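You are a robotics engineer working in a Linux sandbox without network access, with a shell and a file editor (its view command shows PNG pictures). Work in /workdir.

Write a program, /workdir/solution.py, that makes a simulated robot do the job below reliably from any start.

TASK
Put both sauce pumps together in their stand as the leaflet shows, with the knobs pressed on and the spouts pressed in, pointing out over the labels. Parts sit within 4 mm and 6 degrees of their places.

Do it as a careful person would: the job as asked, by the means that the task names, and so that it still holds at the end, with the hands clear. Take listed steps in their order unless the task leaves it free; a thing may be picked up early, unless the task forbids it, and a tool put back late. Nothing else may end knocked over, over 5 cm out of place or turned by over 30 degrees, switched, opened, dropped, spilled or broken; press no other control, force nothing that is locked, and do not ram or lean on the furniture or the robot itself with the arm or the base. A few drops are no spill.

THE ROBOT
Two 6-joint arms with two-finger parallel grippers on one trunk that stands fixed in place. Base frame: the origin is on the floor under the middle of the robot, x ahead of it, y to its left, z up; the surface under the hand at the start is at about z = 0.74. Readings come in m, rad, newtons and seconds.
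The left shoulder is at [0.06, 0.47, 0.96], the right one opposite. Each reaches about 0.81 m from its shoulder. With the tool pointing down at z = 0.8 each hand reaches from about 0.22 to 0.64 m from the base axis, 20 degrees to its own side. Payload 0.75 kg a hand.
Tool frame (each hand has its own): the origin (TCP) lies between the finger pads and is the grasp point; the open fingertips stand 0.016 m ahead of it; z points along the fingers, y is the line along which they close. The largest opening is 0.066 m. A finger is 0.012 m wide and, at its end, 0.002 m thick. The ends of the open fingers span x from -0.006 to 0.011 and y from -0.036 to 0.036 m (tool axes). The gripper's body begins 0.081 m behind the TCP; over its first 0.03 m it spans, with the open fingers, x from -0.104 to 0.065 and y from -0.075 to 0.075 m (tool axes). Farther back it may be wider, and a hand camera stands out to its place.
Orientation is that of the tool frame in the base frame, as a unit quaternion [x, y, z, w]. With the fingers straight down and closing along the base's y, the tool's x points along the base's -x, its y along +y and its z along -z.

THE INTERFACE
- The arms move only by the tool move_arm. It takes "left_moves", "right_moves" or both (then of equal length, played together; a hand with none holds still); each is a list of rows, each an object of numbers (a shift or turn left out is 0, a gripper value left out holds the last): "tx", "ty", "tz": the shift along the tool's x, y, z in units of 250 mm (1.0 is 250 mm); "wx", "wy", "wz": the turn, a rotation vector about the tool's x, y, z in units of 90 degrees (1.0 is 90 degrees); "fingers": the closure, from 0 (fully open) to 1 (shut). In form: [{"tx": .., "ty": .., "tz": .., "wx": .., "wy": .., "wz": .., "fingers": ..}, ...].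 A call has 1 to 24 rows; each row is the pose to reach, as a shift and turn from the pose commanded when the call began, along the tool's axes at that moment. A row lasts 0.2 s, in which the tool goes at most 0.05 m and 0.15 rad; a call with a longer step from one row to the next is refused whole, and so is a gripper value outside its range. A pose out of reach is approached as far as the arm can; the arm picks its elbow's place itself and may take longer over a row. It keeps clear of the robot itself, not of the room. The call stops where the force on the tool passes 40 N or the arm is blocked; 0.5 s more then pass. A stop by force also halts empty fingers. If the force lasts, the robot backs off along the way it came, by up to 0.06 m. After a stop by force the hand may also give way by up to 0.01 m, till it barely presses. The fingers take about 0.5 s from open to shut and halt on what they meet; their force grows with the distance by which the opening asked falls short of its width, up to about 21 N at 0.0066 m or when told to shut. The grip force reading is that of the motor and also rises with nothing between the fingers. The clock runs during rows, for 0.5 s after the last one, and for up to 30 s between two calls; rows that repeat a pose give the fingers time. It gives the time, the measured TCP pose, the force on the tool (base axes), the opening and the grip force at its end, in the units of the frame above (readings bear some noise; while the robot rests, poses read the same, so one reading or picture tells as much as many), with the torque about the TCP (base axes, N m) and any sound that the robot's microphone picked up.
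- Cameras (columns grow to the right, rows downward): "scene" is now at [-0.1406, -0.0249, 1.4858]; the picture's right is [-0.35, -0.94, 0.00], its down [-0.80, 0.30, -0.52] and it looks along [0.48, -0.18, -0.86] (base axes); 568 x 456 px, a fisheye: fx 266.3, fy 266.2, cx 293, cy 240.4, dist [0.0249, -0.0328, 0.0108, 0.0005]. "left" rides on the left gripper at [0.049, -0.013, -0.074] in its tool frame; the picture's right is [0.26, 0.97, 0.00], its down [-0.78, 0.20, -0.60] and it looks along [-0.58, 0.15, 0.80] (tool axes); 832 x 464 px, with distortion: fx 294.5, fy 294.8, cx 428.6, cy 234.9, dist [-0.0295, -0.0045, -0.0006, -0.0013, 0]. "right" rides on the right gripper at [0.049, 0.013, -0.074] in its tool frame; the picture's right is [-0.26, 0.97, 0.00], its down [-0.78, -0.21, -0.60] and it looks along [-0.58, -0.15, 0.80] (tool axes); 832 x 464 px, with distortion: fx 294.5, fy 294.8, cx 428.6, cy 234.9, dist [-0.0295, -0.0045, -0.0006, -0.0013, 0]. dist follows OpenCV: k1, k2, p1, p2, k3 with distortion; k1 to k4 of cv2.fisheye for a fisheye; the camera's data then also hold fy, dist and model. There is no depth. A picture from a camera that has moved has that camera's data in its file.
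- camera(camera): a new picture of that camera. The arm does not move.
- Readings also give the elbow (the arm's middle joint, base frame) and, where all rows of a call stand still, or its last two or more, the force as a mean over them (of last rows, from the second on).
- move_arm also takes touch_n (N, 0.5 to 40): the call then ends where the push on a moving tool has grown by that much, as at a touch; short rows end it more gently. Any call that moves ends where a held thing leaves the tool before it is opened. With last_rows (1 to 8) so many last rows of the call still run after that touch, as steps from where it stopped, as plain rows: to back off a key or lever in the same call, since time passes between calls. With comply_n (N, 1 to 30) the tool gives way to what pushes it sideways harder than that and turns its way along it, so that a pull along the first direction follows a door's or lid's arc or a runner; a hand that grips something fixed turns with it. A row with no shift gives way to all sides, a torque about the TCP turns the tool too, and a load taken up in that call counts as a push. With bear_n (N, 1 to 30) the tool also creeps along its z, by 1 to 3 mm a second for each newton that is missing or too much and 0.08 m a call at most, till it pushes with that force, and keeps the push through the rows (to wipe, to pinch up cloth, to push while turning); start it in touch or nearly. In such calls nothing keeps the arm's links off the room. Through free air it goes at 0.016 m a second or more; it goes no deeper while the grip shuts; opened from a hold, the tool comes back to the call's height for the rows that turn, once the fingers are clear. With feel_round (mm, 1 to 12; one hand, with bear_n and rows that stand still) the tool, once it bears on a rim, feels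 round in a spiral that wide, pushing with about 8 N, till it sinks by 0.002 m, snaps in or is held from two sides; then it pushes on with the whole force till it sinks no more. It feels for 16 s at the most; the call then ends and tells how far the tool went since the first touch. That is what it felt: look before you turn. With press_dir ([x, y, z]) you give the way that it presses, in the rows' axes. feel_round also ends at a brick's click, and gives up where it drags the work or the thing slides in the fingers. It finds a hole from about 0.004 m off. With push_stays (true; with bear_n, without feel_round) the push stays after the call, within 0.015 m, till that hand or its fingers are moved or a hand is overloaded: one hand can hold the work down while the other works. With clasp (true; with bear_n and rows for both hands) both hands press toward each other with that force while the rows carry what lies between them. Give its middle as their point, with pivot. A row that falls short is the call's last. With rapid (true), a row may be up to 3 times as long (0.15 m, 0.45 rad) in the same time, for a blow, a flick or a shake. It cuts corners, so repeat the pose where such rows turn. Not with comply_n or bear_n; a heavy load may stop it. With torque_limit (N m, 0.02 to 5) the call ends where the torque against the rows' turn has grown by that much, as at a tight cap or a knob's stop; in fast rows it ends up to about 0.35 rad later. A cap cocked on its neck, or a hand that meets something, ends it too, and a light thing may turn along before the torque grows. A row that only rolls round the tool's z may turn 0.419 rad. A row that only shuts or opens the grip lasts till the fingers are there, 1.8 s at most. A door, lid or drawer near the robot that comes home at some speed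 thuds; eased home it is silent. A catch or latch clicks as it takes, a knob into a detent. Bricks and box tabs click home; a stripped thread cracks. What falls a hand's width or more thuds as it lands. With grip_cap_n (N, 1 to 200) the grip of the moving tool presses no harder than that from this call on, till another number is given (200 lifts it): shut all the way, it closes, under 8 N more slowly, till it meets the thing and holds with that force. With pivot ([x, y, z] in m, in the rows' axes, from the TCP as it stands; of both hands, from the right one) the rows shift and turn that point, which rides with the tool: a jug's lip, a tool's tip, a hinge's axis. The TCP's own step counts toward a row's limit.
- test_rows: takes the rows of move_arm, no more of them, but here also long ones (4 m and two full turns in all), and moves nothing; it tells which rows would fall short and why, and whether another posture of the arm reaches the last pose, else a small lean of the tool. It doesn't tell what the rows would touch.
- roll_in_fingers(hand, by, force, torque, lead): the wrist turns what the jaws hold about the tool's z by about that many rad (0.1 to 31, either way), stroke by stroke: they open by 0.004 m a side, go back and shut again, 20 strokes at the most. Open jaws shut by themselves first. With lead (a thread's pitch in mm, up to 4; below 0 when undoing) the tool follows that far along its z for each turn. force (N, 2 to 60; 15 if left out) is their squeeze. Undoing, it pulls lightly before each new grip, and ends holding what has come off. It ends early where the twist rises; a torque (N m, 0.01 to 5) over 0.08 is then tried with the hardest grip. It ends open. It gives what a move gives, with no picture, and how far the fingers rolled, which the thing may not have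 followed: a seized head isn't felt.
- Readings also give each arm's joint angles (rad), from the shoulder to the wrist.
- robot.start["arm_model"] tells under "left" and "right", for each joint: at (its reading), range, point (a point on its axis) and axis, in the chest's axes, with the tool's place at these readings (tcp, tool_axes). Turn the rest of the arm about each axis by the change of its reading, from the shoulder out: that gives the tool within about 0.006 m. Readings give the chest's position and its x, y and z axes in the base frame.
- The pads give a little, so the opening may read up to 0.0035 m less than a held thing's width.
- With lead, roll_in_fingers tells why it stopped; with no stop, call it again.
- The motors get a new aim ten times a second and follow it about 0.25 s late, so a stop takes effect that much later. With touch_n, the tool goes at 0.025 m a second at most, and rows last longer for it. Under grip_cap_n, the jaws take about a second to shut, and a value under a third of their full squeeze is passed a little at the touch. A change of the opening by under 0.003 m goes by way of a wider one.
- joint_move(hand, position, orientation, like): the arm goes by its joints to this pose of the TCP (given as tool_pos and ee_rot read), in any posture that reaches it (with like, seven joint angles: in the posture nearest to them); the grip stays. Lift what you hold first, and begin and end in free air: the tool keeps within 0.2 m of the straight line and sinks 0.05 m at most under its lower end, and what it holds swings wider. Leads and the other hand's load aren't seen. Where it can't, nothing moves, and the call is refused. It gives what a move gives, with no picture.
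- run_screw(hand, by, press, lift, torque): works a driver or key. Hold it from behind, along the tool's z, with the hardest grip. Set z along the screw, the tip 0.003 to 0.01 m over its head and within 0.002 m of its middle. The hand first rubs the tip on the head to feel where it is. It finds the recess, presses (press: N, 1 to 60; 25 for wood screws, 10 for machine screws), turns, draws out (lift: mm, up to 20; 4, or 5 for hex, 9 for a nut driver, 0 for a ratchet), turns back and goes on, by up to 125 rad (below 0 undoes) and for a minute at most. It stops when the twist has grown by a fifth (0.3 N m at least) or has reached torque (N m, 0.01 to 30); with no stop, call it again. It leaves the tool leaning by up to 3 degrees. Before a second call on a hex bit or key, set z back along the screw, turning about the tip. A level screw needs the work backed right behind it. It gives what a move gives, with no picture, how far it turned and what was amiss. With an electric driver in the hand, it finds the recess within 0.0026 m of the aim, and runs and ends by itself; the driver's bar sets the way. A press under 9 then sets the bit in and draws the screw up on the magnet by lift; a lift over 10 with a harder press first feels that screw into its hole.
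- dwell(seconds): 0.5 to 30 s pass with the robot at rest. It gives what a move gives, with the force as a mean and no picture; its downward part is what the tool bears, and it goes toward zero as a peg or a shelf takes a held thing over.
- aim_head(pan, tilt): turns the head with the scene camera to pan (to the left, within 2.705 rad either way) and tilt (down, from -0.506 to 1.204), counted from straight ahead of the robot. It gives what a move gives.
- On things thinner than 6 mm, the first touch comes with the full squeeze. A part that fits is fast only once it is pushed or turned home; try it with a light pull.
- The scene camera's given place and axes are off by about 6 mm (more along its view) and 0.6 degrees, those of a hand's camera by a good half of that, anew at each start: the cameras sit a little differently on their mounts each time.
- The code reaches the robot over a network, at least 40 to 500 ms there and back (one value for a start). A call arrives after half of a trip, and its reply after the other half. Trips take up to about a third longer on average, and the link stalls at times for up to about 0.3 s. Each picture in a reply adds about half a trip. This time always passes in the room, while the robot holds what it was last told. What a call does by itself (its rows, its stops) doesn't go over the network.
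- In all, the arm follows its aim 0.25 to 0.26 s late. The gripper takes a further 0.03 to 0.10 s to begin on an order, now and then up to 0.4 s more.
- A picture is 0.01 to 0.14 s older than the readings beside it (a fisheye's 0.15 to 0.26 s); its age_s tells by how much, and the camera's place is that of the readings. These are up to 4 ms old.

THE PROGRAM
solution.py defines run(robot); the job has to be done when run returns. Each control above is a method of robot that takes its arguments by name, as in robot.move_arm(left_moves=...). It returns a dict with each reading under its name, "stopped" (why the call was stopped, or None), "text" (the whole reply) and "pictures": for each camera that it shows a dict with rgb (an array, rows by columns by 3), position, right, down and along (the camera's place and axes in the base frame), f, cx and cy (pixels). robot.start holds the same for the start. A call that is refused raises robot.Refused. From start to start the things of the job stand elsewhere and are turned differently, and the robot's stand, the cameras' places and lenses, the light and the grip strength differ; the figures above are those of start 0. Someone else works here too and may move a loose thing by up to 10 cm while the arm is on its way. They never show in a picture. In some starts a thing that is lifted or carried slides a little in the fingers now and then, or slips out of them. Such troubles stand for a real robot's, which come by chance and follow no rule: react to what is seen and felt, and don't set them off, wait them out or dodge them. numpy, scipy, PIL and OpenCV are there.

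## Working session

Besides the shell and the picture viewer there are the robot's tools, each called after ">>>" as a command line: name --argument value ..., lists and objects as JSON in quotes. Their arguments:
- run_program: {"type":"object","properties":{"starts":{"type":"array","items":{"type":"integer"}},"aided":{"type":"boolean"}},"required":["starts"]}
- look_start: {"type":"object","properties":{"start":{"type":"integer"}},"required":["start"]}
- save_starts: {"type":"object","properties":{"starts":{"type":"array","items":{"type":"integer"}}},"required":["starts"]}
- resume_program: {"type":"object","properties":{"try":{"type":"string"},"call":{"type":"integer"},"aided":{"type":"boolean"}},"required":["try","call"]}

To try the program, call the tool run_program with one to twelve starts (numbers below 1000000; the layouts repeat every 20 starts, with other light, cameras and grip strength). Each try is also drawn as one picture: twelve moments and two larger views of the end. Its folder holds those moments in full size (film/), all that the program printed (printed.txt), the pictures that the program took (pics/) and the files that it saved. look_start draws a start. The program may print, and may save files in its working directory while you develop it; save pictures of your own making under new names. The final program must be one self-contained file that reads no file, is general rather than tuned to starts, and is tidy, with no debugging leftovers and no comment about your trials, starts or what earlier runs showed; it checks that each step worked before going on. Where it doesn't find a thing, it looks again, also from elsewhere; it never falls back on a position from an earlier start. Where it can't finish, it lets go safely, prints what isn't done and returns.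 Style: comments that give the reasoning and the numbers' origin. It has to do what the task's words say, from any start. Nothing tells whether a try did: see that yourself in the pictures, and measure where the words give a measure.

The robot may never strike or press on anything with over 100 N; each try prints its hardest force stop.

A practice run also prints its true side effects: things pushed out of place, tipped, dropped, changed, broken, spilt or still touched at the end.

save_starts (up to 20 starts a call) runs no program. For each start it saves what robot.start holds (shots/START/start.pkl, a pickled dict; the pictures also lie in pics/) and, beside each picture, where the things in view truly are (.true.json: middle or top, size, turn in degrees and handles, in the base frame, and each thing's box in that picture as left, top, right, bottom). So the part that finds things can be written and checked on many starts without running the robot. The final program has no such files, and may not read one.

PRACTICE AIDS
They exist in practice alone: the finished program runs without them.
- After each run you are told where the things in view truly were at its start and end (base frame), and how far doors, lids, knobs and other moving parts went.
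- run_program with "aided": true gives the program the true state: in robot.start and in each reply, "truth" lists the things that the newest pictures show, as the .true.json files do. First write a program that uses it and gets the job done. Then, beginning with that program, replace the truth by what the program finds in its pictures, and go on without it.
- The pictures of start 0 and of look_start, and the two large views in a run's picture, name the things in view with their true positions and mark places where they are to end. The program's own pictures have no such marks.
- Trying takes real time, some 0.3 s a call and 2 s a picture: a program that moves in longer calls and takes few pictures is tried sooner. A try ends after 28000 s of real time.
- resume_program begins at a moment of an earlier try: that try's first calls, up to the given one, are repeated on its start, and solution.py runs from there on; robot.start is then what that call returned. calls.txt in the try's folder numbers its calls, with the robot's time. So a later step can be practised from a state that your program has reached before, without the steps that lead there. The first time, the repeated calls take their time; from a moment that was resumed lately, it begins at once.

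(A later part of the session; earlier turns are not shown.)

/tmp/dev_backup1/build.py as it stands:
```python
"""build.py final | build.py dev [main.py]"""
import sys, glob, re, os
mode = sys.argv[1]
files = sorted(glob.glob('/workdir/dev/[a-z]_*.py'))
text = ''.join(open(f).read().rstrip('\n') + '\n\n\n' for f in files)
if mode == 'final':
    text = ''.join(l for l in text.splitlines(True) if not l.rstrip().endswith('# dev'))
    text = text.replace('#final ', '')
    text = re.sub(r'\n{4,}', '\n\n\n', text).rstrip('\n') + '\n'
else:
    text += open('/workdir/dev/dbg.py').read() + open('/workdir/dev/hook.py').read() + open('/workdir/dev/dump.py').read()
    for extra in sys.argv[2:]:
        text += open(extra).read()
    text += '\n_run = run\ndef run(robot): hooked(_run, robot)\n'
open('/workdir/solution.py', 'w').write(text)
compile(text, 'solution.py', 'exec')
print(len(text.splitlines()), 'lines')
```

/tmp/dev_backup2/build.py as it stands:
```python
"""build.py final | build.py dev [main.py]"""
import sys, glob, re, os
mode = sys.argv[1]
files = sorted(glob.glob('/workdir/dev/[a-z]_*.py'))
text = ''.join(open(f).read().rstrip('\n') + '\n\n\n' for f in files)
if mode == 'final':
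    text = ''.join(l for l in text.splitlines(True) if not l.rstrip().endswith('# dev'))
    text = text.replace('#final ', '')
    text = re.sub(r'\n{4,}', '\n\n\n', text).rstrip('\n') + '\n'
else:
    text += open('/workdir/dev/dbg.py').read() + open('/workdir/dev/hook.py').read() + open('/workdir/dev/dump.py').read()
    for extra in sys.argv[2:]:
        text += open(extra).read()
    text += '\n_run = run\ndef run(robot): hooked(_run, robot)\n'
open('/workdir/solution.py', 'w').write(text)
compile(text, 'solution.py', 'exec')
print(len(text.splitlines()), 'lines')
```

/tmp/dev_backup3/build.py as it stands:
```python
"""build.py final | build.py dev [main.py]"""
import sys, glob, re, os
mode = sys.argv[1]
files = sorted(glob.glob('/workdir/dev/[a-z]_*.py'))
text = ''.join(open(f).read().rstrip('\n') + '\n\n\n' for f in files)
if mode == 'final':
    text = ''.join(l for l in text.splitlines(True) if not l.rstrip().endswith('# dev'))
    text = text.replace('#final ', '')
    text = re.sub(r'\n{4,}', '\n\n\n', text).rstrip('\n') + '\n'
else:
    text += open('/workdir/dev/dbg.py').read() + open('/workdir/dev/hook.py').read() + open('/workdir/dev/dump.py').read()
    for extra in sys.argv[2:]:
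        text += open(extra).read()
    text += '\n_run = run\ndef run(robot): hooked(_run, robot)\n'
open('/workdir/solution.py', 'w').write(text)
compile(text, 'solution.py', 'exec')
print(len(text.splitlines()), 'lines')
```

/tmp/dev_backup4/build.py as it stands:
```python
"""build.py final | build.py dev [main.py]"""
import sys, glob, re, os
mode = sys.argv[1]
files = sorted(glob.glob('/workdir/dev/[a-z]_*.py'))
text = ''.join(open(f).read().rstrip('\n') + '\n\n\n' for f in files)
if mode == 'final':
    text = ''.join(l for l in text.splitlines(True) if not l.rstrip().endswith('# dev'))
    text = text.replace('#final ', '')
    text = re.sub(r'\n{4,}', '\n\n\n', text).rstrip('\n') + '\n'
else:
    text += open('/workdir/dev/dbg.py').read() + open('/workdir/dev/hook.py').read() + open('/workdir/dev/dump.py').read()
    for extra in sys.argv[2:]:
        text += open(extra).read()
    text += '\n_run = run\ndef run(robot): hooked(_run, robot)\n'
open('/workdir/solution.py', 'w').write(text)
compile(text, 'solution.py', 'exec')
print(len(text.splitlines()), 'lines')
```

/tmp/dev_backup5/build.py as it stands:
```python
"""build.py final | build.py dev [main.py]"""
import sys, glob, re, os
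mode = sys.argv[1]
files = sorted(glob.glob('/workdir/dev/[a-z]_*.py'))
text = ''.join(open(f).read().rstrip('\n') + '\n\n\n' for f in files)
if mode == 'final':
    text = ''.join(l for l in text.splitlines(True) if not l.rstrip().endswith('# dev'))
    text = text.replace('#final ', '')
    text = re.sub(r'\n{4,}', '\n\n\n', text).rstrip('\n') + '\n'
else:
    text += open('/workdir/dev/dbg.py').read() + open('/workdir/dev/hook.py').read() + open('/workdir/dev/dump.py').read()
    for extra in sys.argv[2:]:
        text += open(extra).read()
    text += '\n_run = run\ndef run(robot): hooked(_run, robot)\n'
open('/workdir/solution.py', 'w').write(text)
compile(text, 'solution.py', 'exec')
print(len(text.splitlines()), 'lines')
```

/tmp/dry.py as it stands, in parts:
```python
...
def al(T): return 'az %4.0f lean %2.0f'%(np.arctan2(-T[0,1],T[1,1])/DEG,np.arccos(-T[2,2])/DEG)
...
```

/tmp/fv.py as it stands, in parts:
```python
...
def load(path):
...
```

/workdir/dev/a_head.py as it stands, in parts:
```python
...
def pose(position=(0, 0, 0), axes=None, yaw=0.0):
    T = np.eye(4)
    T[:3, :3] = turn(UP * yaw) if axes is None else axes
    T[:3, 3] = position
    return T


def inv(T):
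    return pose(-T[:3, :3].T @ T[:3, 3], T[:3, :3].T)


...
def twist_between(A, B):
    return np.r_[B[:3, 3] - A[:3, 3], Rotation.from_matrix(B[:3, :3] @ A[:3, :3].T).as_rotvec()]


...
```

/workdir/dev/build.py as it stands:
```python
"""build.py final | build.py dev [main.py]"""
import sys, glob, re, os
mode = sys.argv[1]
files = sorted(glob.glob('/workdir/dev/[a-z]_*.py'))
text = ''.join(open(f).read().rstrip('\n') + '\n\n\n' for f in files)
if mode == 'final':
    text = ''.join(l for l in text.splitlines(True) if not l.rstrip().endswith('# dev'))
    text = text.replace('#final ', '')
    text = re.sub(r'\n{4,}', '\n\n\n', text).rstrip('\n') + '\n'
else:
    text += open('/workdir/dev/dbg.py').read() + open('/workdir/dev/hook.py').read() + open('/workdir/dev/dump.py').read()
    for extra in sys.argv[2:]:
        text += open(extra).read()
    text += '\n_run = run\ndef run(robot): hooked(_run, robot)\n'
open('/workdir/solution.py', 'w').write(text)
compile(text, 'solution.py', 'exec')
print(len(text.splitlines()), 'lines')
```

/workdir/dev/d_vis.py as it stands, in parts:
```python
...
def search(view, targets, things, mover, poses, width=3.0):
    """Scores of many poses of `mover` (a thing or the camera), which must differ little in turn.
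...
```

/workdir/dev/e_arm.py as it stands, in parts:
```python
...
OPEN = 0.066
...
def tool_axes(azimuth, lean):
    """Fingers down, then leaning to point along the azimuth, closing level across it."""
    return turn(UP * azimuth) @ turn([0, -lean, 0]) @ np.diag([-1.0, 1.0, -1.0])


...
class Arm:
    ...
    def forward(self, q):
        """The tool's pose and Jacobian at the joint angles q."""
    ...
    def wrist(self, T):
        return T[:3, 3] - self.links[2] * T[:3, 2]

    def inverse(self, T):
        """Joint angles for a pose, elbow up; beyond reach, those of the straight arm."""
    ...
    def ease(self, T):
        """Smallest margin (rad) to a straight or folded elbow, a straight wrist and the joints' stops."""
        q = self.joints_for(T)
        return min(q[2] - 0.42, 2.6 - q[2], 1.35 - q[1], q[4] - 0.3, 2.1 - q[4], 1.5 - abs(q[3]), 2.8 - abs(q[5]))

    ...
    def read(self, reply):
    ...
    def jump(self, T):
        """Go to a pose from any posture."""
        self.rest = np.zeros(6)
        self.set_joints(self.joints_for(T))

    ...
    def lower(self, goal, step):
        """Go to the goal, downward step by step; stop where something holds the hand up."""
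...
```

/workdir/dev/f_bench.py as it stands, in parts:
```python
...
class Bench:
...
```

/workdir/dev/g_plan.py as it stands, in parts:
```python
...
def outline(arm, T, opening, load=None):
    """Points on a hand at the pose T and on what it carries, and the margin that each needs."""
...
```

>>> run_program --starts '[58,45,46,47]' --aided true

```text
start 58: the program ran to its end; ended at 1284 s after 546 calls; force stops 0; side effects: none; picture: runs/024_start58/film.png
truly, at the start (base frame, m): pump stand middle [0.597, -0.048, 0.765], turned -112.0 degrees; red jar middle [0.66, 0.3, 0.791], turned -90.0 degrees; pump barrel middle [0.685, 0.225, 0.788], turned -90.0 degrees; valve ball middle [0.465, 0.15, 0.762], turned -90.0 degrees; pump spring middle [0.54, 0.15, 0.762], turned -90.0 degrees; red piston middle [0.647, -0.241, 0.784], turned -90.0 degrees; pump lid middle [0.515, 0.3, 0.756], turned -90.0 degrees; yellow jar middle [0.633, -0.391, 0.791], turned -90.0 degrees; pump barrel middle [0.658, -0.316, 0.788], turned -90.0 degrees; valve ball middle [0.437, -0.243, 0.762], turned -90.0 degrees; pump spring middle [0.512, -0.242, 0.762], turned -90.0 degrees; yellow piston middle [0.675, 0.15, 0.784], turned -90.0 degrees; pump lid middle [0.488, -0.392, 0.756], turned -90.0 degrees; pump spout middle [0.579, 0.218, 0.77], turned -90.0 degrees; red knob middle [0.448, -0.311, 0.756], turned -90.0 degrees; pump spout middle [0.552, -0.31, 0.77], turned -90.0 degrees
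truly, at the end (base frame, m): pump stand middle [0.408, -0.043, 0.765], turned -89.0 degrees; red jar middle [0.406, 0.007, 0.795], turned -89.0 degrees; pump barrel middle [0.407, 0.007, 0.796], turned -162.0 degrees; red piston middle [0.407, 0.007, 0.85], turned -44.0 degrees; pump lid middle [0.515, 0.3, 0.756], turned -90.0 degrees; yellow jar middle [0.408, -0.094, 0.795], turned -89.0 degrees; pump barrel middle [0.408, -0.094, 0.796], turned -16.0 degrees; yellow piston middle [0.234, 0.061, 0.749], turned -124.0 degrees; pump lid middle [0.488, -0.392, 0.756], turned -90.0 degrees; pump spout middle [0.579, 0.218, 0.77], turned -90.0 degrees; red knob middle [0.448, -0.311, 0.756], turned -90.0 degrees; pump spout middle [0.552, -0.31, 0.77], turned -90.0 degrees; yellow knob middle [0.475, 0.218, 0.756], turned -90.0 degrees; sauce pump set parts tray middle [0.548, -0.322, 0.762], turned -90.0 degrees; sauce pump set parts tray middle [0.575, 0.23, 0.762], turned -90.0 degrees
Stopped: things keep going missing.
Not in place: piston of the yellow pump, lid of the red pump, lid of the yellow pump, spout of the red pump, spout of the yellow pump, knob of the red pump, knob of the yellow pump.

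start 45: the program ran to its end; ended at 796 s after 393 calls; force stops 0; side effects: none; picture: runs/024_start45/film.png
truly, at the start (base frame, m): pump stand middle [0.592, -0.041, 0.765], turned -78.0 degrees; red jar middle [0.66, 0.3, 0.791], turned -90.0 degrees; pump barrel middle [0.685, 0.225, 0.788], turned -90.0 degrees; valve ball middle [0.465, 0.15, 0.762], turned -90.0 degrees; pump spring middle [0.54, 0.15, 0.762], turned -90.0 degrees; red piston middle [0.641, -0.247, 0.784], turned -95.0 degrees; pump lid middle [0.515, 0.3, 0.756], turned -90.0 degrees; yellow jar middle [0.614, -0.395, 0.791], turned -95.0 degrees; pump barrel middle [0.645, -0.323, 0.788], turned -95.0 degrees; valve ball middle [0.432, -0.23, 0.762], turned -95.0 degrees; pump spring middle [0.507, -0.236, 0.762], turned -95.0 degrees; yellow piston middle [0.675, 0.15, 0.784], turned -90.0 degrees; pump lid middle [0.469, -0.384, 0.756], turned -95.0 degrees; pump spout middle [0.579, 0.218, 0.77], turned -90.0 degrees; red knob middle [0.436, -0.299, 0.756], turned -95.0 degrees; pump spout middle [0.54, -0.307, 0.77], turned -95.0 degrees
truly, at the end (base frame, m): pump stand middle [0.402, -0.039, 0.765], turned -90.0 degrees; red jar middle [0.402, 0.01, 0.795], turned -90.0 degrees; pump barrel middle [0.403, 0.01, 0.796], turned -163.0 degrees; red piston middle [0.403, 0.01, 0.85], turned -59.0 degrees; pump lid middle [0.515, 0.3, 0.756], turned -90.0 degrees; yellow jar middle [0.402, -0.089, 0.795], turned -90.0 degrees; pump barrel middle [0.401, -0.089, 0.796], turned -31.0 degrees; yellow piston middle [0.297, 0.089, 0.749], turned 172.0 degrees; pump lid middle [0.469, -0.384, 0.756], turned -95.0 degrees; pump spout middle [0.579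, 0.218, 0.77], turned -90.0 degrees; red knob middle [0.436, -0.299, 0.756], turned -95.0 degrees; pump spout middle [0.54, -0.307, 0.77], turned -95.0 degrees; yellow knob middle [0.475, 0.218, 0.756], turned -90.0 degrees; sauce pump set parts tray middle [0.535, -0.319, 0.762], turned -95.0 degrees; sauce pump set parts tray middle [0.575, 0.23, 0.762], turned -90.0 degrees
Stopped: the left hand finds no clear way.
Not in place: piston of the yellow pump, lid of the red pump, lid of the yellow pump, spout of the red pump, spout of the yellow pump, knob of the red pump, knob of the yellow pump.

start 46: the program ran to its end; ended at 770 s after 332 calls; force stops 0; side effects: none; picture: runs/024_start46/film.png
truly, at the start (base frame, m): pump stand middle [0.572, -0.059, 0.765], turned -98.0 degrees; red jar middle [0.654, 0.309, 0.791], turned -91.0 degrees; pump barrel middle [0.678, 0.233, 0.788], turned -91.0 degrees; valve ball middle [0.457, 0.161, 0.762], turned -91.0 degrees; pump spring middle [0.532, 0.16, 0.762], turned -91.0 degrees; red piston middle [0.665, -0.251, 0.784], turned -88.0 degrees; pump lid middle [0.509, 0.31, 0.756], turned -91.0 degrees; yellow jar middle [0.655, -0.401, 0.791], turned -88.0 degrees; pump barrel middle [0.677, -0.325, 0.788], turned -88.0 degrees; valve ball middle [0.455, -0.258, 0.762], turned -88.0 degrees; pump spring middle [0.53, -0.255, 0.762], turned -88.0 degrees; yellow piston middle [0.667, 0.158, 0.784], turned -91.0 degrees; pump lid middle [0.51, -0.406, 0.756], turned -88.0 degrees; pump spout middle [0.572, 0.228, 0.77], turned -91.0 degrees; red knob middle [0.467, -0.326, 0.756], turned -88.0 degrees; pump spout middle [0.571, -0.322, 0.77], turned -88.0 degrees
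truly, at the end (base frame, m): pump stand middle [0.414, -0.047, 0.765], turned -90.0 degrees; red jar middle [0.413, 0.002, 0.795], turned -90.0 degrees; pump barrel middle [0.413, 0.002, 0.796], turned -163.0 degrees; valve ball middle [0.413, 0.002, 0.764], turned -142.0 degrees; pump spring middle [0.413, 0.002, 0.792], turned -126.0 degrees; red piston middle [0.665, -0.251, 0.784], turned -88.0 degrees; pump lid middle [0.509, 0.31, 0.756], turned -91.0 degrees; yellow jar middle [0.415, -0.097, 0.795], turned -90.0 degrees; pump barrel middle [0.415, -0.097, 0.796], turned -16.0 degrees; pump spring middle [0.259, -0.037, 0.751], turned -112.0 degrees; yellow piston middle [0.667, 0.158, 0.784], turned -91.0 degrees; pump lid middle [0.51, -0.406, 0.756], turned -88.0 degrees; pump spout middle [0.572, 0.228, 0.77], turned -91.0 degrees; red knob middle [0.467, -0.325, 0.756], turned -88.0 degrees; pump spout middle [0.571, -0.322, 0.77], turned -88.0 degrees; yellow knob middle [0.468, 0.229, 0.756], turned -91.0 degrees
Stopped: no hand can take the spring of the yellow pump.
Not in place: spring of the yellow pump, piston of the red pump, piston of the yellow pump, lid of the red pump, lid of the yellow pump, spout of the red pump, spout of the yellow pump, knob of the red pump, knob of the yellow pump.

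start 47: the program ran to its end; ended at 460 s after 242 calls; force stops 0; side effects: none; picture: runs/024_start47/film.png
truly, at the start (base frame, m): pump stand middle [0.6, -0.038, 0.765], turned -91.0 degrees; red jar middle [0.657, 0.316, 0.791], turned -91.0 degrees; pump barrel middle [0.681, 0.24, 0.788], turned -91.0 degrees; valve ball middle [0.459, 0.17, 0.762], turned -91.0 degrees; pump spring middle [0.534, 0.168, 0.762], turned -91.0 degrees; red piston middle [0.661, -0.245, 0.784], turned -91.0 degrees; pump lid middle [0.512, 0.319, 0.756], turned -91.0 degrees; yellow jar middle [0.644, -0.394, 0.791], turned -91.0 degrees; pump barrel middle [0.67, -0.32, 0.788], turned -91.0 degrees; valve ball middle [0.451, -0.242, 0.762], turned -91.0 degrees; pump spring middle [0.526, -0.243, 0.762], turned -91.0 degrees; yellow piston middle [0.669, 0.166, 0.784], turned -91.0 degrees; pump lid middle [0.499, -0.392, 0.756], turned -91.0 degrees; pump spout middle [0.574, 0.235, 0.77], turned -91.0 degrees; red knob middle [0.46, -0.31, 0.756], turned -91.0 degrees; pump spout middle [0.563, -0.311, 0.77], turned -91.0 degrees
truly, at the end (base frame, m): pump stand middle [0.411, -0.039, 0.765], turned -94.0 degrees; red jar middle [0.414, 0.011, 0.795], turned -93.0 degrees; pump barrel middle [0.414, 0.01, 0.796], turned -167.0 degrees; valve ball middle [0.676, 0.139, 0.752], turned -18.0 degrees; pump spring middle [0.534, 0.168, 0.762], turned -91.0 degrees; red piston middle [0.661, -0.245, 0.784], turned -91.0 degrees; pump lid middle [0.512, 0.319, 0.756], turned -91.0 degrees; yellow jar middle [0.408, -0.088, 0.795], turned -94.0 degrees; pump barrel middle [0.409, -0.089, 0.796], turned -20.0 degrees; valve ball middle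 [0.451, -0.242, 0.762], turned -91.0 degrees; pump spring middle [0.526, -0.243, 0.762], turned -91.0 degrees; yellow piston middle [0.669, 0.166, 0.784], turned -91.0 degrees; pump lid middle [0.499, -0.392, 0.756], turned -91.0 degrees; pump spout middle [0.574, 0.235, 0.77], turned -91.0 degrees; red knob middle [0.46, -0.31, 0.756], turned -91.0 degrees; pump spout middle [0.563, -0.311, 0.77], turned -91.0 degrees
Stopped: no hand can take the ball of the red pump.
Not in place: ball of the red pump, ball of the yellow pump, spring of the red pump, spring of the yellow pump, piston of the red pump, piston of the yellow pump, lid of the red pump, lid of the yellow pump, spout of the red pump, spout of the yellow pump, knob of the red pump, knob of the yellow pump.
```

```bash
cd /workdir; cat > /tmp/rs.sh <<'E'
#!/bin/sh
# summary of the recoveries in runs: rs.sh pattern
for d in /workdir/runs/$1*; do echo ${d##*/}; grep -h "DROP\|TROUBLE\|turn over\|hunt [^s]\|hunt sp\|  all [a-z]\|swivel\|nudge" $d/notes.txt | grep -v "Trouble:" | sed 's/ t=[0-9]* r=[0-9]*//; s/ of the//g; s/ pump//g; s/ trials \[[^]]*\]//; s/is not where it was/missing/; s/  */ /g; s/\[ /[/g' | awk -v n=${2:-40} '{ if ($0 ~ /hunt/) {h=$0} else { if (h!="") print h; h=""; if ($2=="all") { $1=""; if ($0!=last) print $0; last=$0} else print } } END {if (h!="") print h}' | cut -c1-140 | head -${2:-40}; done
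E
chmod +x /tmp/rs.sh; /tmp/rs.sh 024 36
```

```text
024_start45
[48] DROP jar red [660.15 304.03 787.53] tilt 1
[51] TROUBLE 0 the jar red missing
[59] hunt jar red 1 0.78 [661.51 303.45 791.43] [0.42 -0.05]
 all valve ball [403 10 764] t15
 all valve ball [401 -89 764] t82
 all valve ball [403 10 764] t15
 all valve ball [401 -89 764] t82
[338] DROP piston yellow [683.57 154.45 783.34] tilt 10
[341] TROUBLE 0 the piston yellow missing
 all yellow piston [605 194 753] t96
[349] hunt piston yellow 27 0.76 [605.47 200.09 753.57] [93.27 -165.16]
[349] turn over left [0.3 0.06 0.76] [98.5 -75. 12.32 14.89] [-0.1 0.03 9.99]
[367] TROUBLE 1 the piston yellow missing
 all yellow piston [297 89 749] t96
[376] hunt piston yellow 27 0.71 [294.3 95.26 748.89] [96.91 -157.71]
[376] turn over left [0.29 0.1 0.74] [0. 30. 36.01 67.5 ] [-4.02 1.08 34.46]
[377] TROUBLE 2 the left hand finds no clear way
[379] turn over left [0.29 0.1 0.74] [0. 30. 36.01 67.5 ] [-4.02 1.08 34.46]
[380] TROUBLE 3 the left hand finds no clear way
[382] turn over left [0.29 0.1 0.74] [0. 30. 36.01 67.5 ] [-4.02 1.08 34.46]
[383] TROUBLE 4 the left hand finds no clear way
[385] turn over left [0.29 0.1 0.74] [0. 30. 36.01 67.5 ] [-4.02 1.08 34.46]
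[386] TROUBLE 5 the left hand finds no clear way
[388] turn over left [0.29 0.1 0.74] [0. 30. 36.01 67.5 ] [-4.02 1.08 34.46]
[389] TROUBLE 6 the left hand finds no clear way
024_start46
 all valve ball [413 2 764] t33
 all valve ball [415 -97 764] t58
 all valve ball [413 2 764] t33
[260] DROP spring yellow [521.37 -249.1 788.98] tilt 6
[263] TROUBLE 0 the spring yellow missing
 all valve ball [413 2 764] t33; spring [530 -288 755] t90
[272] hunt spring yellow 27 0.51 [518.97 -278.82 755.06] [92.84 -0.34]
[272] turn over right [0.28 -0.04 0.78] [180. -105. 35.88 52.5 ] [-0. 1.06 17.95]
[294] TROUBLE 1 the spring yellow missing
 all valve ball [413 2 764] t33; spring [259 -37 751] t90
[320] hunt spring yellow 1 0.44 [456.08 -45.78 757.39] [2.45 0.23]
[320] TROUBLE 2 no hand can take the spring yellow
 all valve ball [413 2 764] t33
[322] TROUBLE 3 no hand can take the spring yellow
[324] TROUBLE 4 no hand can take the spring yellow
[326] TROUBLE 5 no hand can take the spring yellow
[328] TROUBLE 6 no hand can take the spring yellow
024_start47
[37] TROUBLE 0 the stand is not at the work place
[212] DROP ball red [441.56 174.16 797.19] tilt 17
[215] TROUBLE 0 the ball red missing
 all valve ball [676 139 752] t173
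[230] hunt ball red 1 0.55 [672.35 147.07 752.9 ] [1.2 -0.7]
[230] TROUBLE 1 no hand can take the ball red
[232] TROUBLE 2 no hand can take the ball red
[234] TROUBLE 3 no hand can take the ball red
[236] TROUBLE 4 no hand can take the ball red
[238] TROUBLE 5 no hand can take the ball red
024_start58
[32] TROUBLE 0 the stand is not at the work place
 all valve ball [406 6 764] t171
[228] DROP ball yellow [448.27 -251.97 796.85] tilt 12
[231] TROUBLE 0 the ball yellow missing
 all valve ball [406 6 764] t171; valve ball [479 -268 752] t96
[240] hunt ball yellow 1 0.67 [475.8 -278.29 751.56] [0.69 -0.22]
 all valve ball [408 -94 764] t108
 all valve ball [406 6 764] t171
 all valve ball [408 -94 764] t108
[356] DROP piston yellow [677.96 139.29 788.11] tilt 7
[359] TROUBLE 0 the piston yellow missing
 all yellow piston [631 140 753] t96
[367] hunt piston yellow 27 0.76 [630.63 129.57 752.47] [95.67 -116.12]
[367] turn over left [0.29 0.08 0.74] [0. 30. 28.18 67.5 ] [-0. -0. 35.]
[396] TROUBLE 1 the piston yellow missing
 all yellow piston [234 61 749] t96
[405] hunt piston yellow 27 0.81 [231.31 54.14 750.43] [95.76 53.52]
[405] turn over left [0.29 0.22 0.74] [0. -150. 51. 45.] [-0.81 0. 34.92]
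[408] TROUBLE 2 the piston yellow missing
[417] hunt piston yellow 27 0.68 [229.72 54.85 751.81] [96.25 26. ]
[417] turn over left [0.29 0.22 0.74] [0. -150. 51.27 45. ] [-0.09 0. 34.99]
[420] TROUBLE 3 the piston yellow missing
[429] hunt piston yellow 27 0.68 [229.45 54.84 752. ] [96.56 -39.85]
[429] turn over left [0.29 0.22 0.74] [0. -135. 51.93 45. ] [-1.21 0.32 34.86]
[432] TROUBLE 4 the piston yellow missing
[442] hunt piston yellow 27 0.67 [229.54 55.02 752.15] [96.65 39.16]
[442] turn over left [0.29 0.22 0.74] [0. -150. 51.75 45. ] [-0.47 -0. 34.95]
[445] TROUBLE 5 the piston yellow missing
[454] hunt piston yellow 27 0.68 [229.4 54.95 752. ] [96.9 -43.97]
[454] turn over left [0.29 0.22 0.74] [0. -135. 52.11 45. ] [-0.62 0.17 34.92]
[457] TROUBLE 6 the piston yellow missing
[466] hunt piston yellow 27 0.65 [229.13 55.24 752.59] [95.57 90.69]
[466] turn over left [0.29 0.22 0.74] [0. 180. 50.58 45. ] [0. 0. 35.]
[469] TROUBLE 7 the piston yellow missing
[478] hunt piston yellow 27 0.65 [229.51 54.84 751.99] [96.24 73.44]
[478] turn over left [0.29 0.22 0.74] [0. -165. 51.32 45. ] [-0.39 -0.11 34.96]
```

```bash
cd /workdir; cat dev/n.sh; f(){ awk -F'[][ ]' -v a=$2 -v b=$3 '/^\[[0-9]+ t=/ && $2>=a && $2<=b' runs/$1/notes.txt | grep -v "hand  \|hunt\|truth\|Traceback\|  all \|needed $" | sed 's/ t=[0-9]* r=[0-9]*//; s/ of the//g; s/ pump//g; s/  */ /g; s/\[ /[/g; s/ sd \[[^]]*\]//' | cut -c1-130; }; f 024_start58 368 408; echo; f 024_start46 273 294; grep -A7 "^\[408.*Traceback" runs/024_start58/notes.txt | grep "line" | cut -c1-100
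```

```text
#!/bin/bash
# n.sh run from to [-v pattern] : notes of a run between two call numbers, compact
awk -v a=$2 -v b=$3 '/^\[[0-9]+ t=/{n=substr($1,2)+0} (n>=a && n<=b)' /workdir/runs/$1/notes.txt | sed -E 's/ t=[0-9]+ r=[0-9]+//; s/ sd \[[^]]*\]//; s/  +/ /g; s/\[ /[/g; s/ \]/]/g; s/ of the (.)[a-z]* pump/-\1/g; s/([0-9]\.[0-9])[0-9]\b/\1/g' | grep -vE "${4:-^\$}"
[370] piston yellow [-0.34 -0.02 -0.44 -0.17 -0.47 -0.19] [0.88 135.05]
[370] needed piston yellow [0.88 135.05]
[372] piston yellow [0.06 -0.09 -0.41 0.22 0.04 0.03] [0.86 176.5 ]
[372] needed piston yellow [0.86 176.5 ]
[373] reach [0.99 1.02 0.15]
[373] at grasp [0.99 1.02 0.15 -0.09 0.01 -0.04]
[374] gap 0.0107 moved [1.44 -0.1 0.51 -0.26 -0.28 0.09]
[375] lifted, gap 0.0107
[376] grip [-0.02 -0.27 -0.25 0.45 0.38 0.6 ] [0.82 136.55]
[376] needed piston yellow [0.82 136.55]
[379] grip [-0. 0.02 0.04 0.29 -0.48 -0.08] [0.76 131.65]
[379] needed piston yellow [0.76 131.65]
[380] !!! left hand out of reach, approached as far as the arm can: row 2 (row 2: the arm would meet the robot's body; short by 0.
[381] needed
[382] anchored left True
[383] !!! left hand out of reach, approached as far as the arm can: row 2 (row 2: the arm would meet the robot's body; short by 0.
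[383] down 27.5 [-1.41 -2.27 33.57] [-0.8 -0.3 0.4]
[384] anchored left True
[385] !!! left hand out of reach, approached as far as the arm can: row 2 (row 2: the arm would meet the robot's body; short by 0.
[385] down 20.6 [-1.21 -1.96 31.75] [0.7 2.9 1.9]
[386] anchored left True
[387] !!! left hand out of reach, approached as far as the arm can: row 2 (row 2: the arm would meet the robot's body; short by 0.
[387] down 13.7 [-1.32 -2.77 31.98] [-0.6 3.7 0.6]
[388] anchored left True
[389] !!! left hand out of reach, approached as far as the arm can: row 2 (row 2: the arm would meet the robot's body; short by 0.
[389] down 6.9 [-1.22 -3.88 32.75] [-0.4 4.4 1.4]
[390] anchored left True
[391] !!! left hand out of reach, approached as far as the arm can: row 2 (row 2: the arm would meet the robot's body; short by 0.
[391] down 0.0 [-1.02 -4.39 32.91] [-0.9 1.8 0.6]
[392] anchored left True
[393] !!! left hand out of reach, approached as far as the arm can: row 1 (row 1: the arm would meet the robot's body; short by 0.
[394] anchored left True
[396] TROUBLE 1 the piston yellow is not where it was
[401] needed
[403] needed
[405] needed
[405] ===== piston yellow
[405] turn over left [0.29 0.22 0.74] [0. -150. 51. 45.] [-0.81 0. 34.92]
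[406] !!! left hand out of reach, approached as far as the arm can: row 23 (row 23: the arm would meet the robot's body; short by 
[408] piston yellow [0. -0. 0. -0. 0. 0.] [0. 85.25]
[408] needed piston yellow [0. 85.25]
[408] TROUBLE 2 the piston yellow is not where it was

[274] spring yellow [0.28 -0.49 -0.29 0.73 0.01 0.84] [0.29 182.1 ]
[274] needed spring yellow [0.29 182.1 ]
[276] spring yellow [0.56 0.3 -1.13 0.83 0.3 -0.49] [0.25 273.15]
[276] needed spring yellow [0.25 273.15]
[277] reach [-1.26 0.27 1.14]
[277] at grasp [-1.26 0.27 1.14 -0.35 0.15 0.39]
[278] gap 0.0219 moved [-1.06 0.37 0.64 -0.35 0.15 0.39]
[279] lifted, gap 0.0219
[280] grip [-0.12 1.69 0.74 -1.04 -0.03 0.45] [0.39 43.25]
[280] needed spring yellow [0.39 43.25]
[280] making room
[284] grip [0.37 -0.35 0.05 0.43 1.09 0.01] [0.32 39.9 ]
[284] needed spring yellow [0.32 39.9 ]
[286] needed
[287] down 17.0 [-0.48 -0.68 17.23] [-0.6 -3.2 2.2]
[288] !!! right hand out of reach, approached as far as the arm can: row 2 (row 2: the arm would meet the robot's body; short by 0
[288] down 8.5 [-0.38 -0.48 17.13] [0.2 -4.4 0.5]
[289] anchored right True
[290] !!! right hand out of reach, approached as far as the arm can: row 2 (row 2: the arm would meet the robot's body; short by 0
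[290] down 0.0 [0.16 -0.01 17.1 ] [-1.2 -3.6 1.7]
[291] anchored right True
[294] TROUBLE 1 the spring yellow is not where it was
  File "solution.py", line 1769, in take
  File "solution.py", line 1752, in grasp
  File "solution.py", line 1098, in look
```

```bash
cd /workdir; export OMP_NUM_THREADS=1; python - <<'E'
exec(open('/tmp/dry.py').read().split("if __name__")[0])
b=bench(0)
for run,cs in (('024_start58',(380,391,406)),('024_start46',(288,290))):
    for c,n,k,r in pickle.load(open(f'/workdir/runs/{run}/log.pkl','rb')):
        if c in cs:
            side=[s for s in b.arms if s+'_moves' in k][0]; a=b.arms[side]; a.read(r); T=a.tool.T
            print(c,side,'tcp',T[:3,3],'wrist',np.round(a.wrist(T)*1000),'elbow',r[side+'_elbow'],al(T),a.q,[v for kk,v in r.items() if 'out of reach' in kk])
E
cat > /tmp/probe.py <<'E'


def run(robot):
    bench = Bench(robot); rng = np.random.default_rng(1); out = []
    for side, arm in bench.arms.items(): arm.jump(pose(arm.shoulder + [0.28, 0, 0.04], tool_axes(0, 0)))
    for side, arm in bench.arms.items():
        arm.jump(pose((0.33, 0.15 * arm.outward, 0.92), tool_axes(0, 0.2))); A = arm.forward(arm.command)[0]; n = 0
        while n < 260:
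            T = pose((rng.uniform(.16, .42), rng.uniform(-.2, .45) * arm.outward, rng.uniform(.75, .98)), tool_axes(rng.uniform(-2.2, 2.2), rng.uniform(0, 1.2)))
            if arm.ease(T) < 0 or arm.wrist(T)[0] > .3: continue
            n += 1; s = twist_between(np.eye(4), inv(A) @ T)
            row = dict(zip(("tx", "ty", "tz", "wx", "wy", "wz"), (s / np.repeat([0.25, np.pi / 2], 3)).tolist()))
            try: out.append((side, T, robot.test_rows(**{side + '_moves': [row]})['text']))
            except robot.Refused as e: out.append((side, T, 'REF ' + str(e)))
        arm.jump(pose(arm.shoulder + [0.28, 0, 0.04], tool_axes(0, 0)))
    pickle.dump(out, open('probe.pkl', 'wb'))
E
python dev/build.py dev /tmp/probe.py
```

```text
380 left tcp [0.3  0.09 0.82] wrist [124.  34. 894.] elbow [0.0951, 0.2151, 1.1291] az   17 lean 68 [-1.43  0.98  1.49  1.19  1.38 -2.4 ] ["row 2 (row 2: the arm would meet the robot's body; short by 0.009 m and 0.017 rad)"]
391 left tcp [0.3  0.09 0.82] wrist [124.  33. 893.] elbow [0.0942, 0.2179, 1.1271] az   18 lean 67 [-1.42  0.99  1.48  1.19  1.37 -2.43] ["row 2 (row 2: the arm would meet the robot's body; short by 0.008 m and 0.0 rad)"]
406 left tcp [0.22 0.06 0.83] wrist [ 71.  12. 958.] elbow [0.0677, 0.2362, 1.1578] az   12 lean 52 [-1.55  0.87  1.43  0.87  1.34 -2.11] ["row 23 (row 23: the arm would meet the robot's body; short by 0.01 m and 0.0 rad)"]
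288 right tcp [ 0.28 -0.03  0.79] wrist [118.   2. 898.] elbow [0.0919, -0.2047, 1.1143] az  -12 lean 58 [ 1.45  1.05  1.31 -1.1   1.23  2.34] ["row 2 (row 2: the arm would meet the robot's body; short by 0.008 m and 0.0 rad)"]
290 right tcp [ 0.28 -0.03  0.79] wrist [118.   3. 897.] elbow [0.0901, -0.2046, 1.1105] az  -13 lean 58 [ 1.45  1.05  1.31 -1.11  1.23  2.34] ["row 2 (row 2: the arm would meet the robot's body; short by 0.008 m and 0.0 rad)"]
2176 lines
```

>>> run_program --starts '[0]' --aided true

```text
start 0: the program ran to its end; ended at 97 s after 526 calls; force stops 0; side effects: none; picture: runs/025_start0/film.png
truly, at the start (base frame, m): pump stand middle [0.525, -0.061, 0.765], turned -106.0 degrees; red jar middle [0.66, 0.3, 0.791], turned -90.0 degrees; pump barrel middle [0.685, 0.225, 0.788], turned -90.0 degrees; valve ball middle [0.465, 0.15, 0.762], turned -90.0 degrees; pump spring middle [0.54, 0.15, 0.762], turned -90.0 degrees; red piston middle [0.675, -0.25, 0.784], turned -90.0 degrees; pump lid middle [0.515, 0.3, 0.756], turned -90.0 degrees; yellow jar middle [0.66, -0.4, 0.791], turned -90.0 degrees; pump barrel middle [0.685, -0.325, 0.788], turned -90.0 degrees; valve ball middle [0.465, -0.25, 0.762], turned -90.0 degrees; pump spring middle [0.54, -0.25, 0.762], turned -90.0 degrees; yellow piston middle [0.675, 0.15, 0.784], turned -90.0 degrees; pump lid middle [0.515, -0.4, 0.756], turned -90.0 degrees; pump spout middle [0.579, 0.218, 0.77], turned -90.0 degrees; red knob middle [0.475, -0.318, 0.756], turned -90.0 degrees; pump spout middle [0.579, -0.318, 0.77], turned -90.0 degrees
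truly, at the end (base frame, m): pump stand middle [0.525, -0.061, 0.765], turned -106.0 degrees; red jar middle [0.66, 0.3, 0.791], turned -90.0 degrees; pump barrel middle [0.685, 0.225, 0.788], turned -90.0 degrees; valve ball middle [0.465, 0.15, 0.762], turned -90.0 degrees; pump spring middle [0.54, 0.15, 0.762], turned -90.0 degrees; red piston middle [0.675, -0.25, 0.784], turned -90.0 degrees; pump lid middle [0.515, 0.3, 0.756], turned -90.0 degrees; yellow jar middle [0.66, -0.4, 0.791], turned -90.0 degrees; pump barrel middle [0.685, -0.325, 0.788], turned -90.0 degrees; valve ball middle [0.465, -0.25, 0.762], turned -90.0 degrees; pump spring middle [0.54, -0.25, 0.762], turned -90.0 degrees; yellow piston middle [0.675, 0.15, 0.784], turned -90.0 degrees; pump lid middle [0.515, -0.4, 0.756], turned -90.0 degrees; pump spout middle [0.579, 0.218, 0.77], turned -90.0 degrees; red knob middle [0.475, -0.318, 0.756], turned -90.0 degrees; pump spout middle [0.579, -0.318, 0.77], turned -90.0 degrees
```

```bash
cd /workdir; export OMP_NUM_THREADS=1; python - <<'E'
exec(open('/tmp/dry.py').read().split("if __name__")[0])
import collections,re
b=bench(0); P=pickle.load(open('/workdir/runs/025_start0/probe.pkl','rb'))
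print(collections.Counter(re.sub(r'[-\d.]+','N',t)[:110] for s,T,t in P).most_common(6))
im=np.full((700,1000,3),255,np.uint8); rows=[]
for s,T,t in P:
    a=b.arms[s]; w=a.wrist(T); bad="body" in t; other=('short' in t and not bad and 'no row' not in t.lower())
    col=(0,0,255) if bad else (0,160,0)
    cv2.circle(im,(int(250-w[1]*600),int(330-w[0]*900)),3,col,-1)
    cv2.circle(im,(int(550+np.hypot(*w[:2])*900),int(650-(w[2]-.75)*1300)),3,col,-1)
    rows.append((bad,*w,np.hypot(*w[:2]),a.outward))
cv2.circle(im,(250,330),5,0,-1); cv2.imwrite('/tmp/m.png',im)
R_=np.array(rows); print(R_[:,0].sum(),len(R_)); B_=R_[R_[:,0]>0]; print(np.round(B_[np.argsort(-B_[:,4])[:14],1:]*1000)); G=R_[R_[:,0]==0]; print(np.round(G[np.argsort(G[:,4])[:10],1:]*1000))
E
```

```text
[('every row is in reach', 449), ("left hand would fall short: row N (row N: the arm would meet the robot's body; short by N m and N rad; no clea", 37), ("right hand would fall short: row N (row N: the arm would meet the robot's body; short by N m and N rad; no cle", 34)]
71.0 520
[[  190.   437.  1074.   477.  1000.]
 [  184.   429.  1091.   467.  1000.]
 [  183.  -376.  1019.   418. -1000.]
 [  174.  -380.  1067.   417. -1000.]
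 [  207.   346.   994.   403.  1000.]
 [  172.   329.   972.   371.  1000.]
 [  174.  -324.   965.   368. -1000.]
 [  245.   266.   992.   361.  1000.]
 [  142.   327.   992.   357.  1000.]
 [  136.  -321.   995.   349. -1000.]
 [  137.   315.  1035.   344.  1000.]
 [  213.   262.   982.   338.  1000.]
 [  203.  -264.  1002.   333. -1000.]
 [  152.   274.   962.   314.  1000.]]
[[   39.   -39.  1073.    55. -1000.]
 [   37.   -52.   984.    64. -1000.]
 [   62.   -23.   954.    66. -1000.]
 [   19.    76.   964.    78.  1000.]
 [   17.    78.  1005.    80. -1000.]
 [   78.   -19.  1092.    81. -1000.]
 [   79.   -37.  1091.    88. -1000.]
 [   81.    37.   979.    89.  1000.]
 [   77.    45.  1131.    90.  1000.]
 [   95.   -20.   952.    97. -1000.]]
```

```bash
cd /workdir; export OMP_NUM_THREADS=1; python - <<'E'
exec(open('/tmp/dry.py').read().split("if __name__")[0])
import re
b=bench(0); P=pickle.load(open('/workdir/runs/025_start0/probe.pkl','rb'))
print([t for s,T,t in P if 'body' in t][0])
rows=[]
for s,T,t in P:
    a=b.arms[s]; w=a.wrist(T); m=re.search(r'short by ([\d.]+)',t); q=a.inverse(T)
    rows.append((float(m.group(1)) if m else -1,w[0],w[1]*a.outward,w[2],T[0,3],T[1,3]*a.outward,T[2,3],q[2]))
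R_=np.array(rows); bad=R_[:,0]>=0
np.set_printoptions(linewidth=200)
for lo in np.arange(1.9,2.6,.1): m=(R_[:,7]>lo)&(R_[:,7]<=lo+.1); print('elbow %.1f'%lo,bad[m].sum(),m.sum(),end='; ')
print(); m=R_[:,7]<2.1
X=R_[m&bad]; print(np.round(X[np.argsort(X[:,3])][:,:7]*1000).astype(int).tolist())
X=R_[m&~bad&(R_[:,1]<.16)&(R_[:,3]<.97)]; print(np.round(X[np.argsort(X[:,3])][:,1:4]*1000).astype(int).tolist())
E
```

```text
left hand would fall short: row 1 (row 1: the arm would meet the robot's body; short by 0.011 m and 0.052 rad; no clear posture reaches the last pose from here; it does with the tool turned by [-0.017, 0.489, 0.192] rad about the base axes)
elbow 1.9 10 41; elbow 2.0 1 38; elbow 2.1 3 39; elbow 2.2 4 36; elbow 2.3 0 33; elbow 2.4 3 30; elbow 2.5 9 18; elbow 2.6 0 0; 
[[121, -3, -38, 851, 174, -72, 765], [82, 101, -22, 852, 218, 104, 751], [77, -18, 42, 873, 162, 40, 788], [67, 50, 140, 891, 201, 187, 769], [50, 53, -32, 905, 228, -11, 810], [94, 66, -45, 906, 161, 58, 764], [40, 143, 55, 910, 224, 193, 791], [83, 47, -24, 910, 163, 65, 774], [59, 55, 64, 921, 189, 90, 775], [13, 170, 90, 927, 268, 20, 768], [113, 73, -54, 933, 167, -109, 766], [53, 72, -111, 937, 212, -178, 811], [32, 231, 119, 943, 230, 49, 756], [40, 68, -29, 948, 185, 66, 816], [58, 135, -26, 950, 202, 26, 769], [34, 250, -72, 950, 227, -122, 758], [50, 58, 25, 951, 185, -12, 801], [65, 225, 183, 951, 185, 91, 778], [73, 63, 76, 951, 162, -21, 807], [24, 199, 42, 953, 210, 39, 754], [35, 155, -27, 955, 239, -25, 773], [19, 133, 134, 956, 245, 125, 790], [80, 179, 144, 956, 179, 137, 756], [51, 206, -45, 957, 216, -182, 811], [7, 223, 79, 958, 247, 72, 759], [33, 116, -107, 960, 186, 29, 832], [56, 135, 8, 962, 191, 34, 772], [55, 86, -58, 962, 191, -78, 793], [50, 98, -102, 963, 200, -112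, 791], [79, 110, 29, 963, 161, 80, 777], [49, 145, 143, 965, 176, 138, 768], [22, 193, 165, 970, 228, 141, 774], [47, 131, 175, 971, 191, 278, 810], [41, 182, -104, 972, 195, -105, 772], [20, 125, 68, 973, 216, 142, 810], [53, 105, -69, 976, 182, -76, 791], [40, 64, 132, 986, 165, 111, 815], [27, 170, 143, 986, 188, 139, 787], [24, 114, -28, 989, 194, -35, 806], [5, 232, 48, 994, 224, -59, 826], [10, 169, -70, 996, 227, -107, 809], [82, 144, -83, 999, 169, -194, 834], [45, 186, -29, 999, 194, -152, 841], [43, 134, -104, 1000, 180, -4, 833], [56, 157, 156, 1011, 164, 164, 812], [11, 116, -24, 1017, 193, 45, 847], [8, 99, 37, 1025, 181, 41, 843], [13, 119, -77, 1026, 192, -38, 844], [12, 210, 56, 1029, 214, 38, 830], [11, 175, 165, 1029, 206, 118, 837], [9, 163, -9, 1047, 179, 33, 852], [4, 170, 37, 1050, 174, 68, 853]]
[[120, 69, 909], [95, 20, 952], [62, 23, 954], [71, 165, 956], [19, 76, 964], [131, 22, 966]]
```

```bash
cd /workdir; export OMP_NUM_THREADS=1; python - <<'E'
exec(open('/tmp/dry.py').read().split("if __name__")[0])
b=bench(0); P=pickle.load(open('/workdir/runs/025_start0/probe.pkl','rb'))
D=[]
for s,T,t in P:
    a=b.arms[s]
    if a.inverse(T)[2]>2.4: continue
    p,m=outline(a,T,OPEN); D.append((p,'body' in t,T,s))
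bad=np.array([d[1] for d in D]); res=[]
for X in np.arange(.12,.27,.01):
  for Y in (.15,.2,.25,.3,.35,.4,.5,1):
    low=np.array([np.r_[p[(p[:,0]<X)&(np.abs(p[:,1])<Y),2],9].min() for p,*_ in D])
    for Z in np.arange(.76,.92,.005):
        hit=low<Z; res.append(((hit&~bad).sum()+(~hit&bad).sum(),(~hit&bad).sum(),round(X,3),Y,round(Z,3)))
res=np.array(sorted(res)); print(len(D),bad.sum()); print(res[:6]); print(res[res[:,1]==0][:4])
E
```

```text
472 59
[[8.   1.   0.17 0.35 0.84]
 [8.   1.   0.17 0.4  0.84]
 [8.   1.   0.17 0.5  0.84]
 [8.   1.   0.17 1.   0.84]
 [8.   2.   0.18 0.35 0.83]
 [8.   2.   0.18 0.4  0.83]]
[[19.    0.    0.18  0.35  0.84]
 [19.    0.    0.18  0.4   0.84]
 [19.    0.    0.18  0.5   0.84]
 [19.    0.    0.18  1.    0.84]]
```

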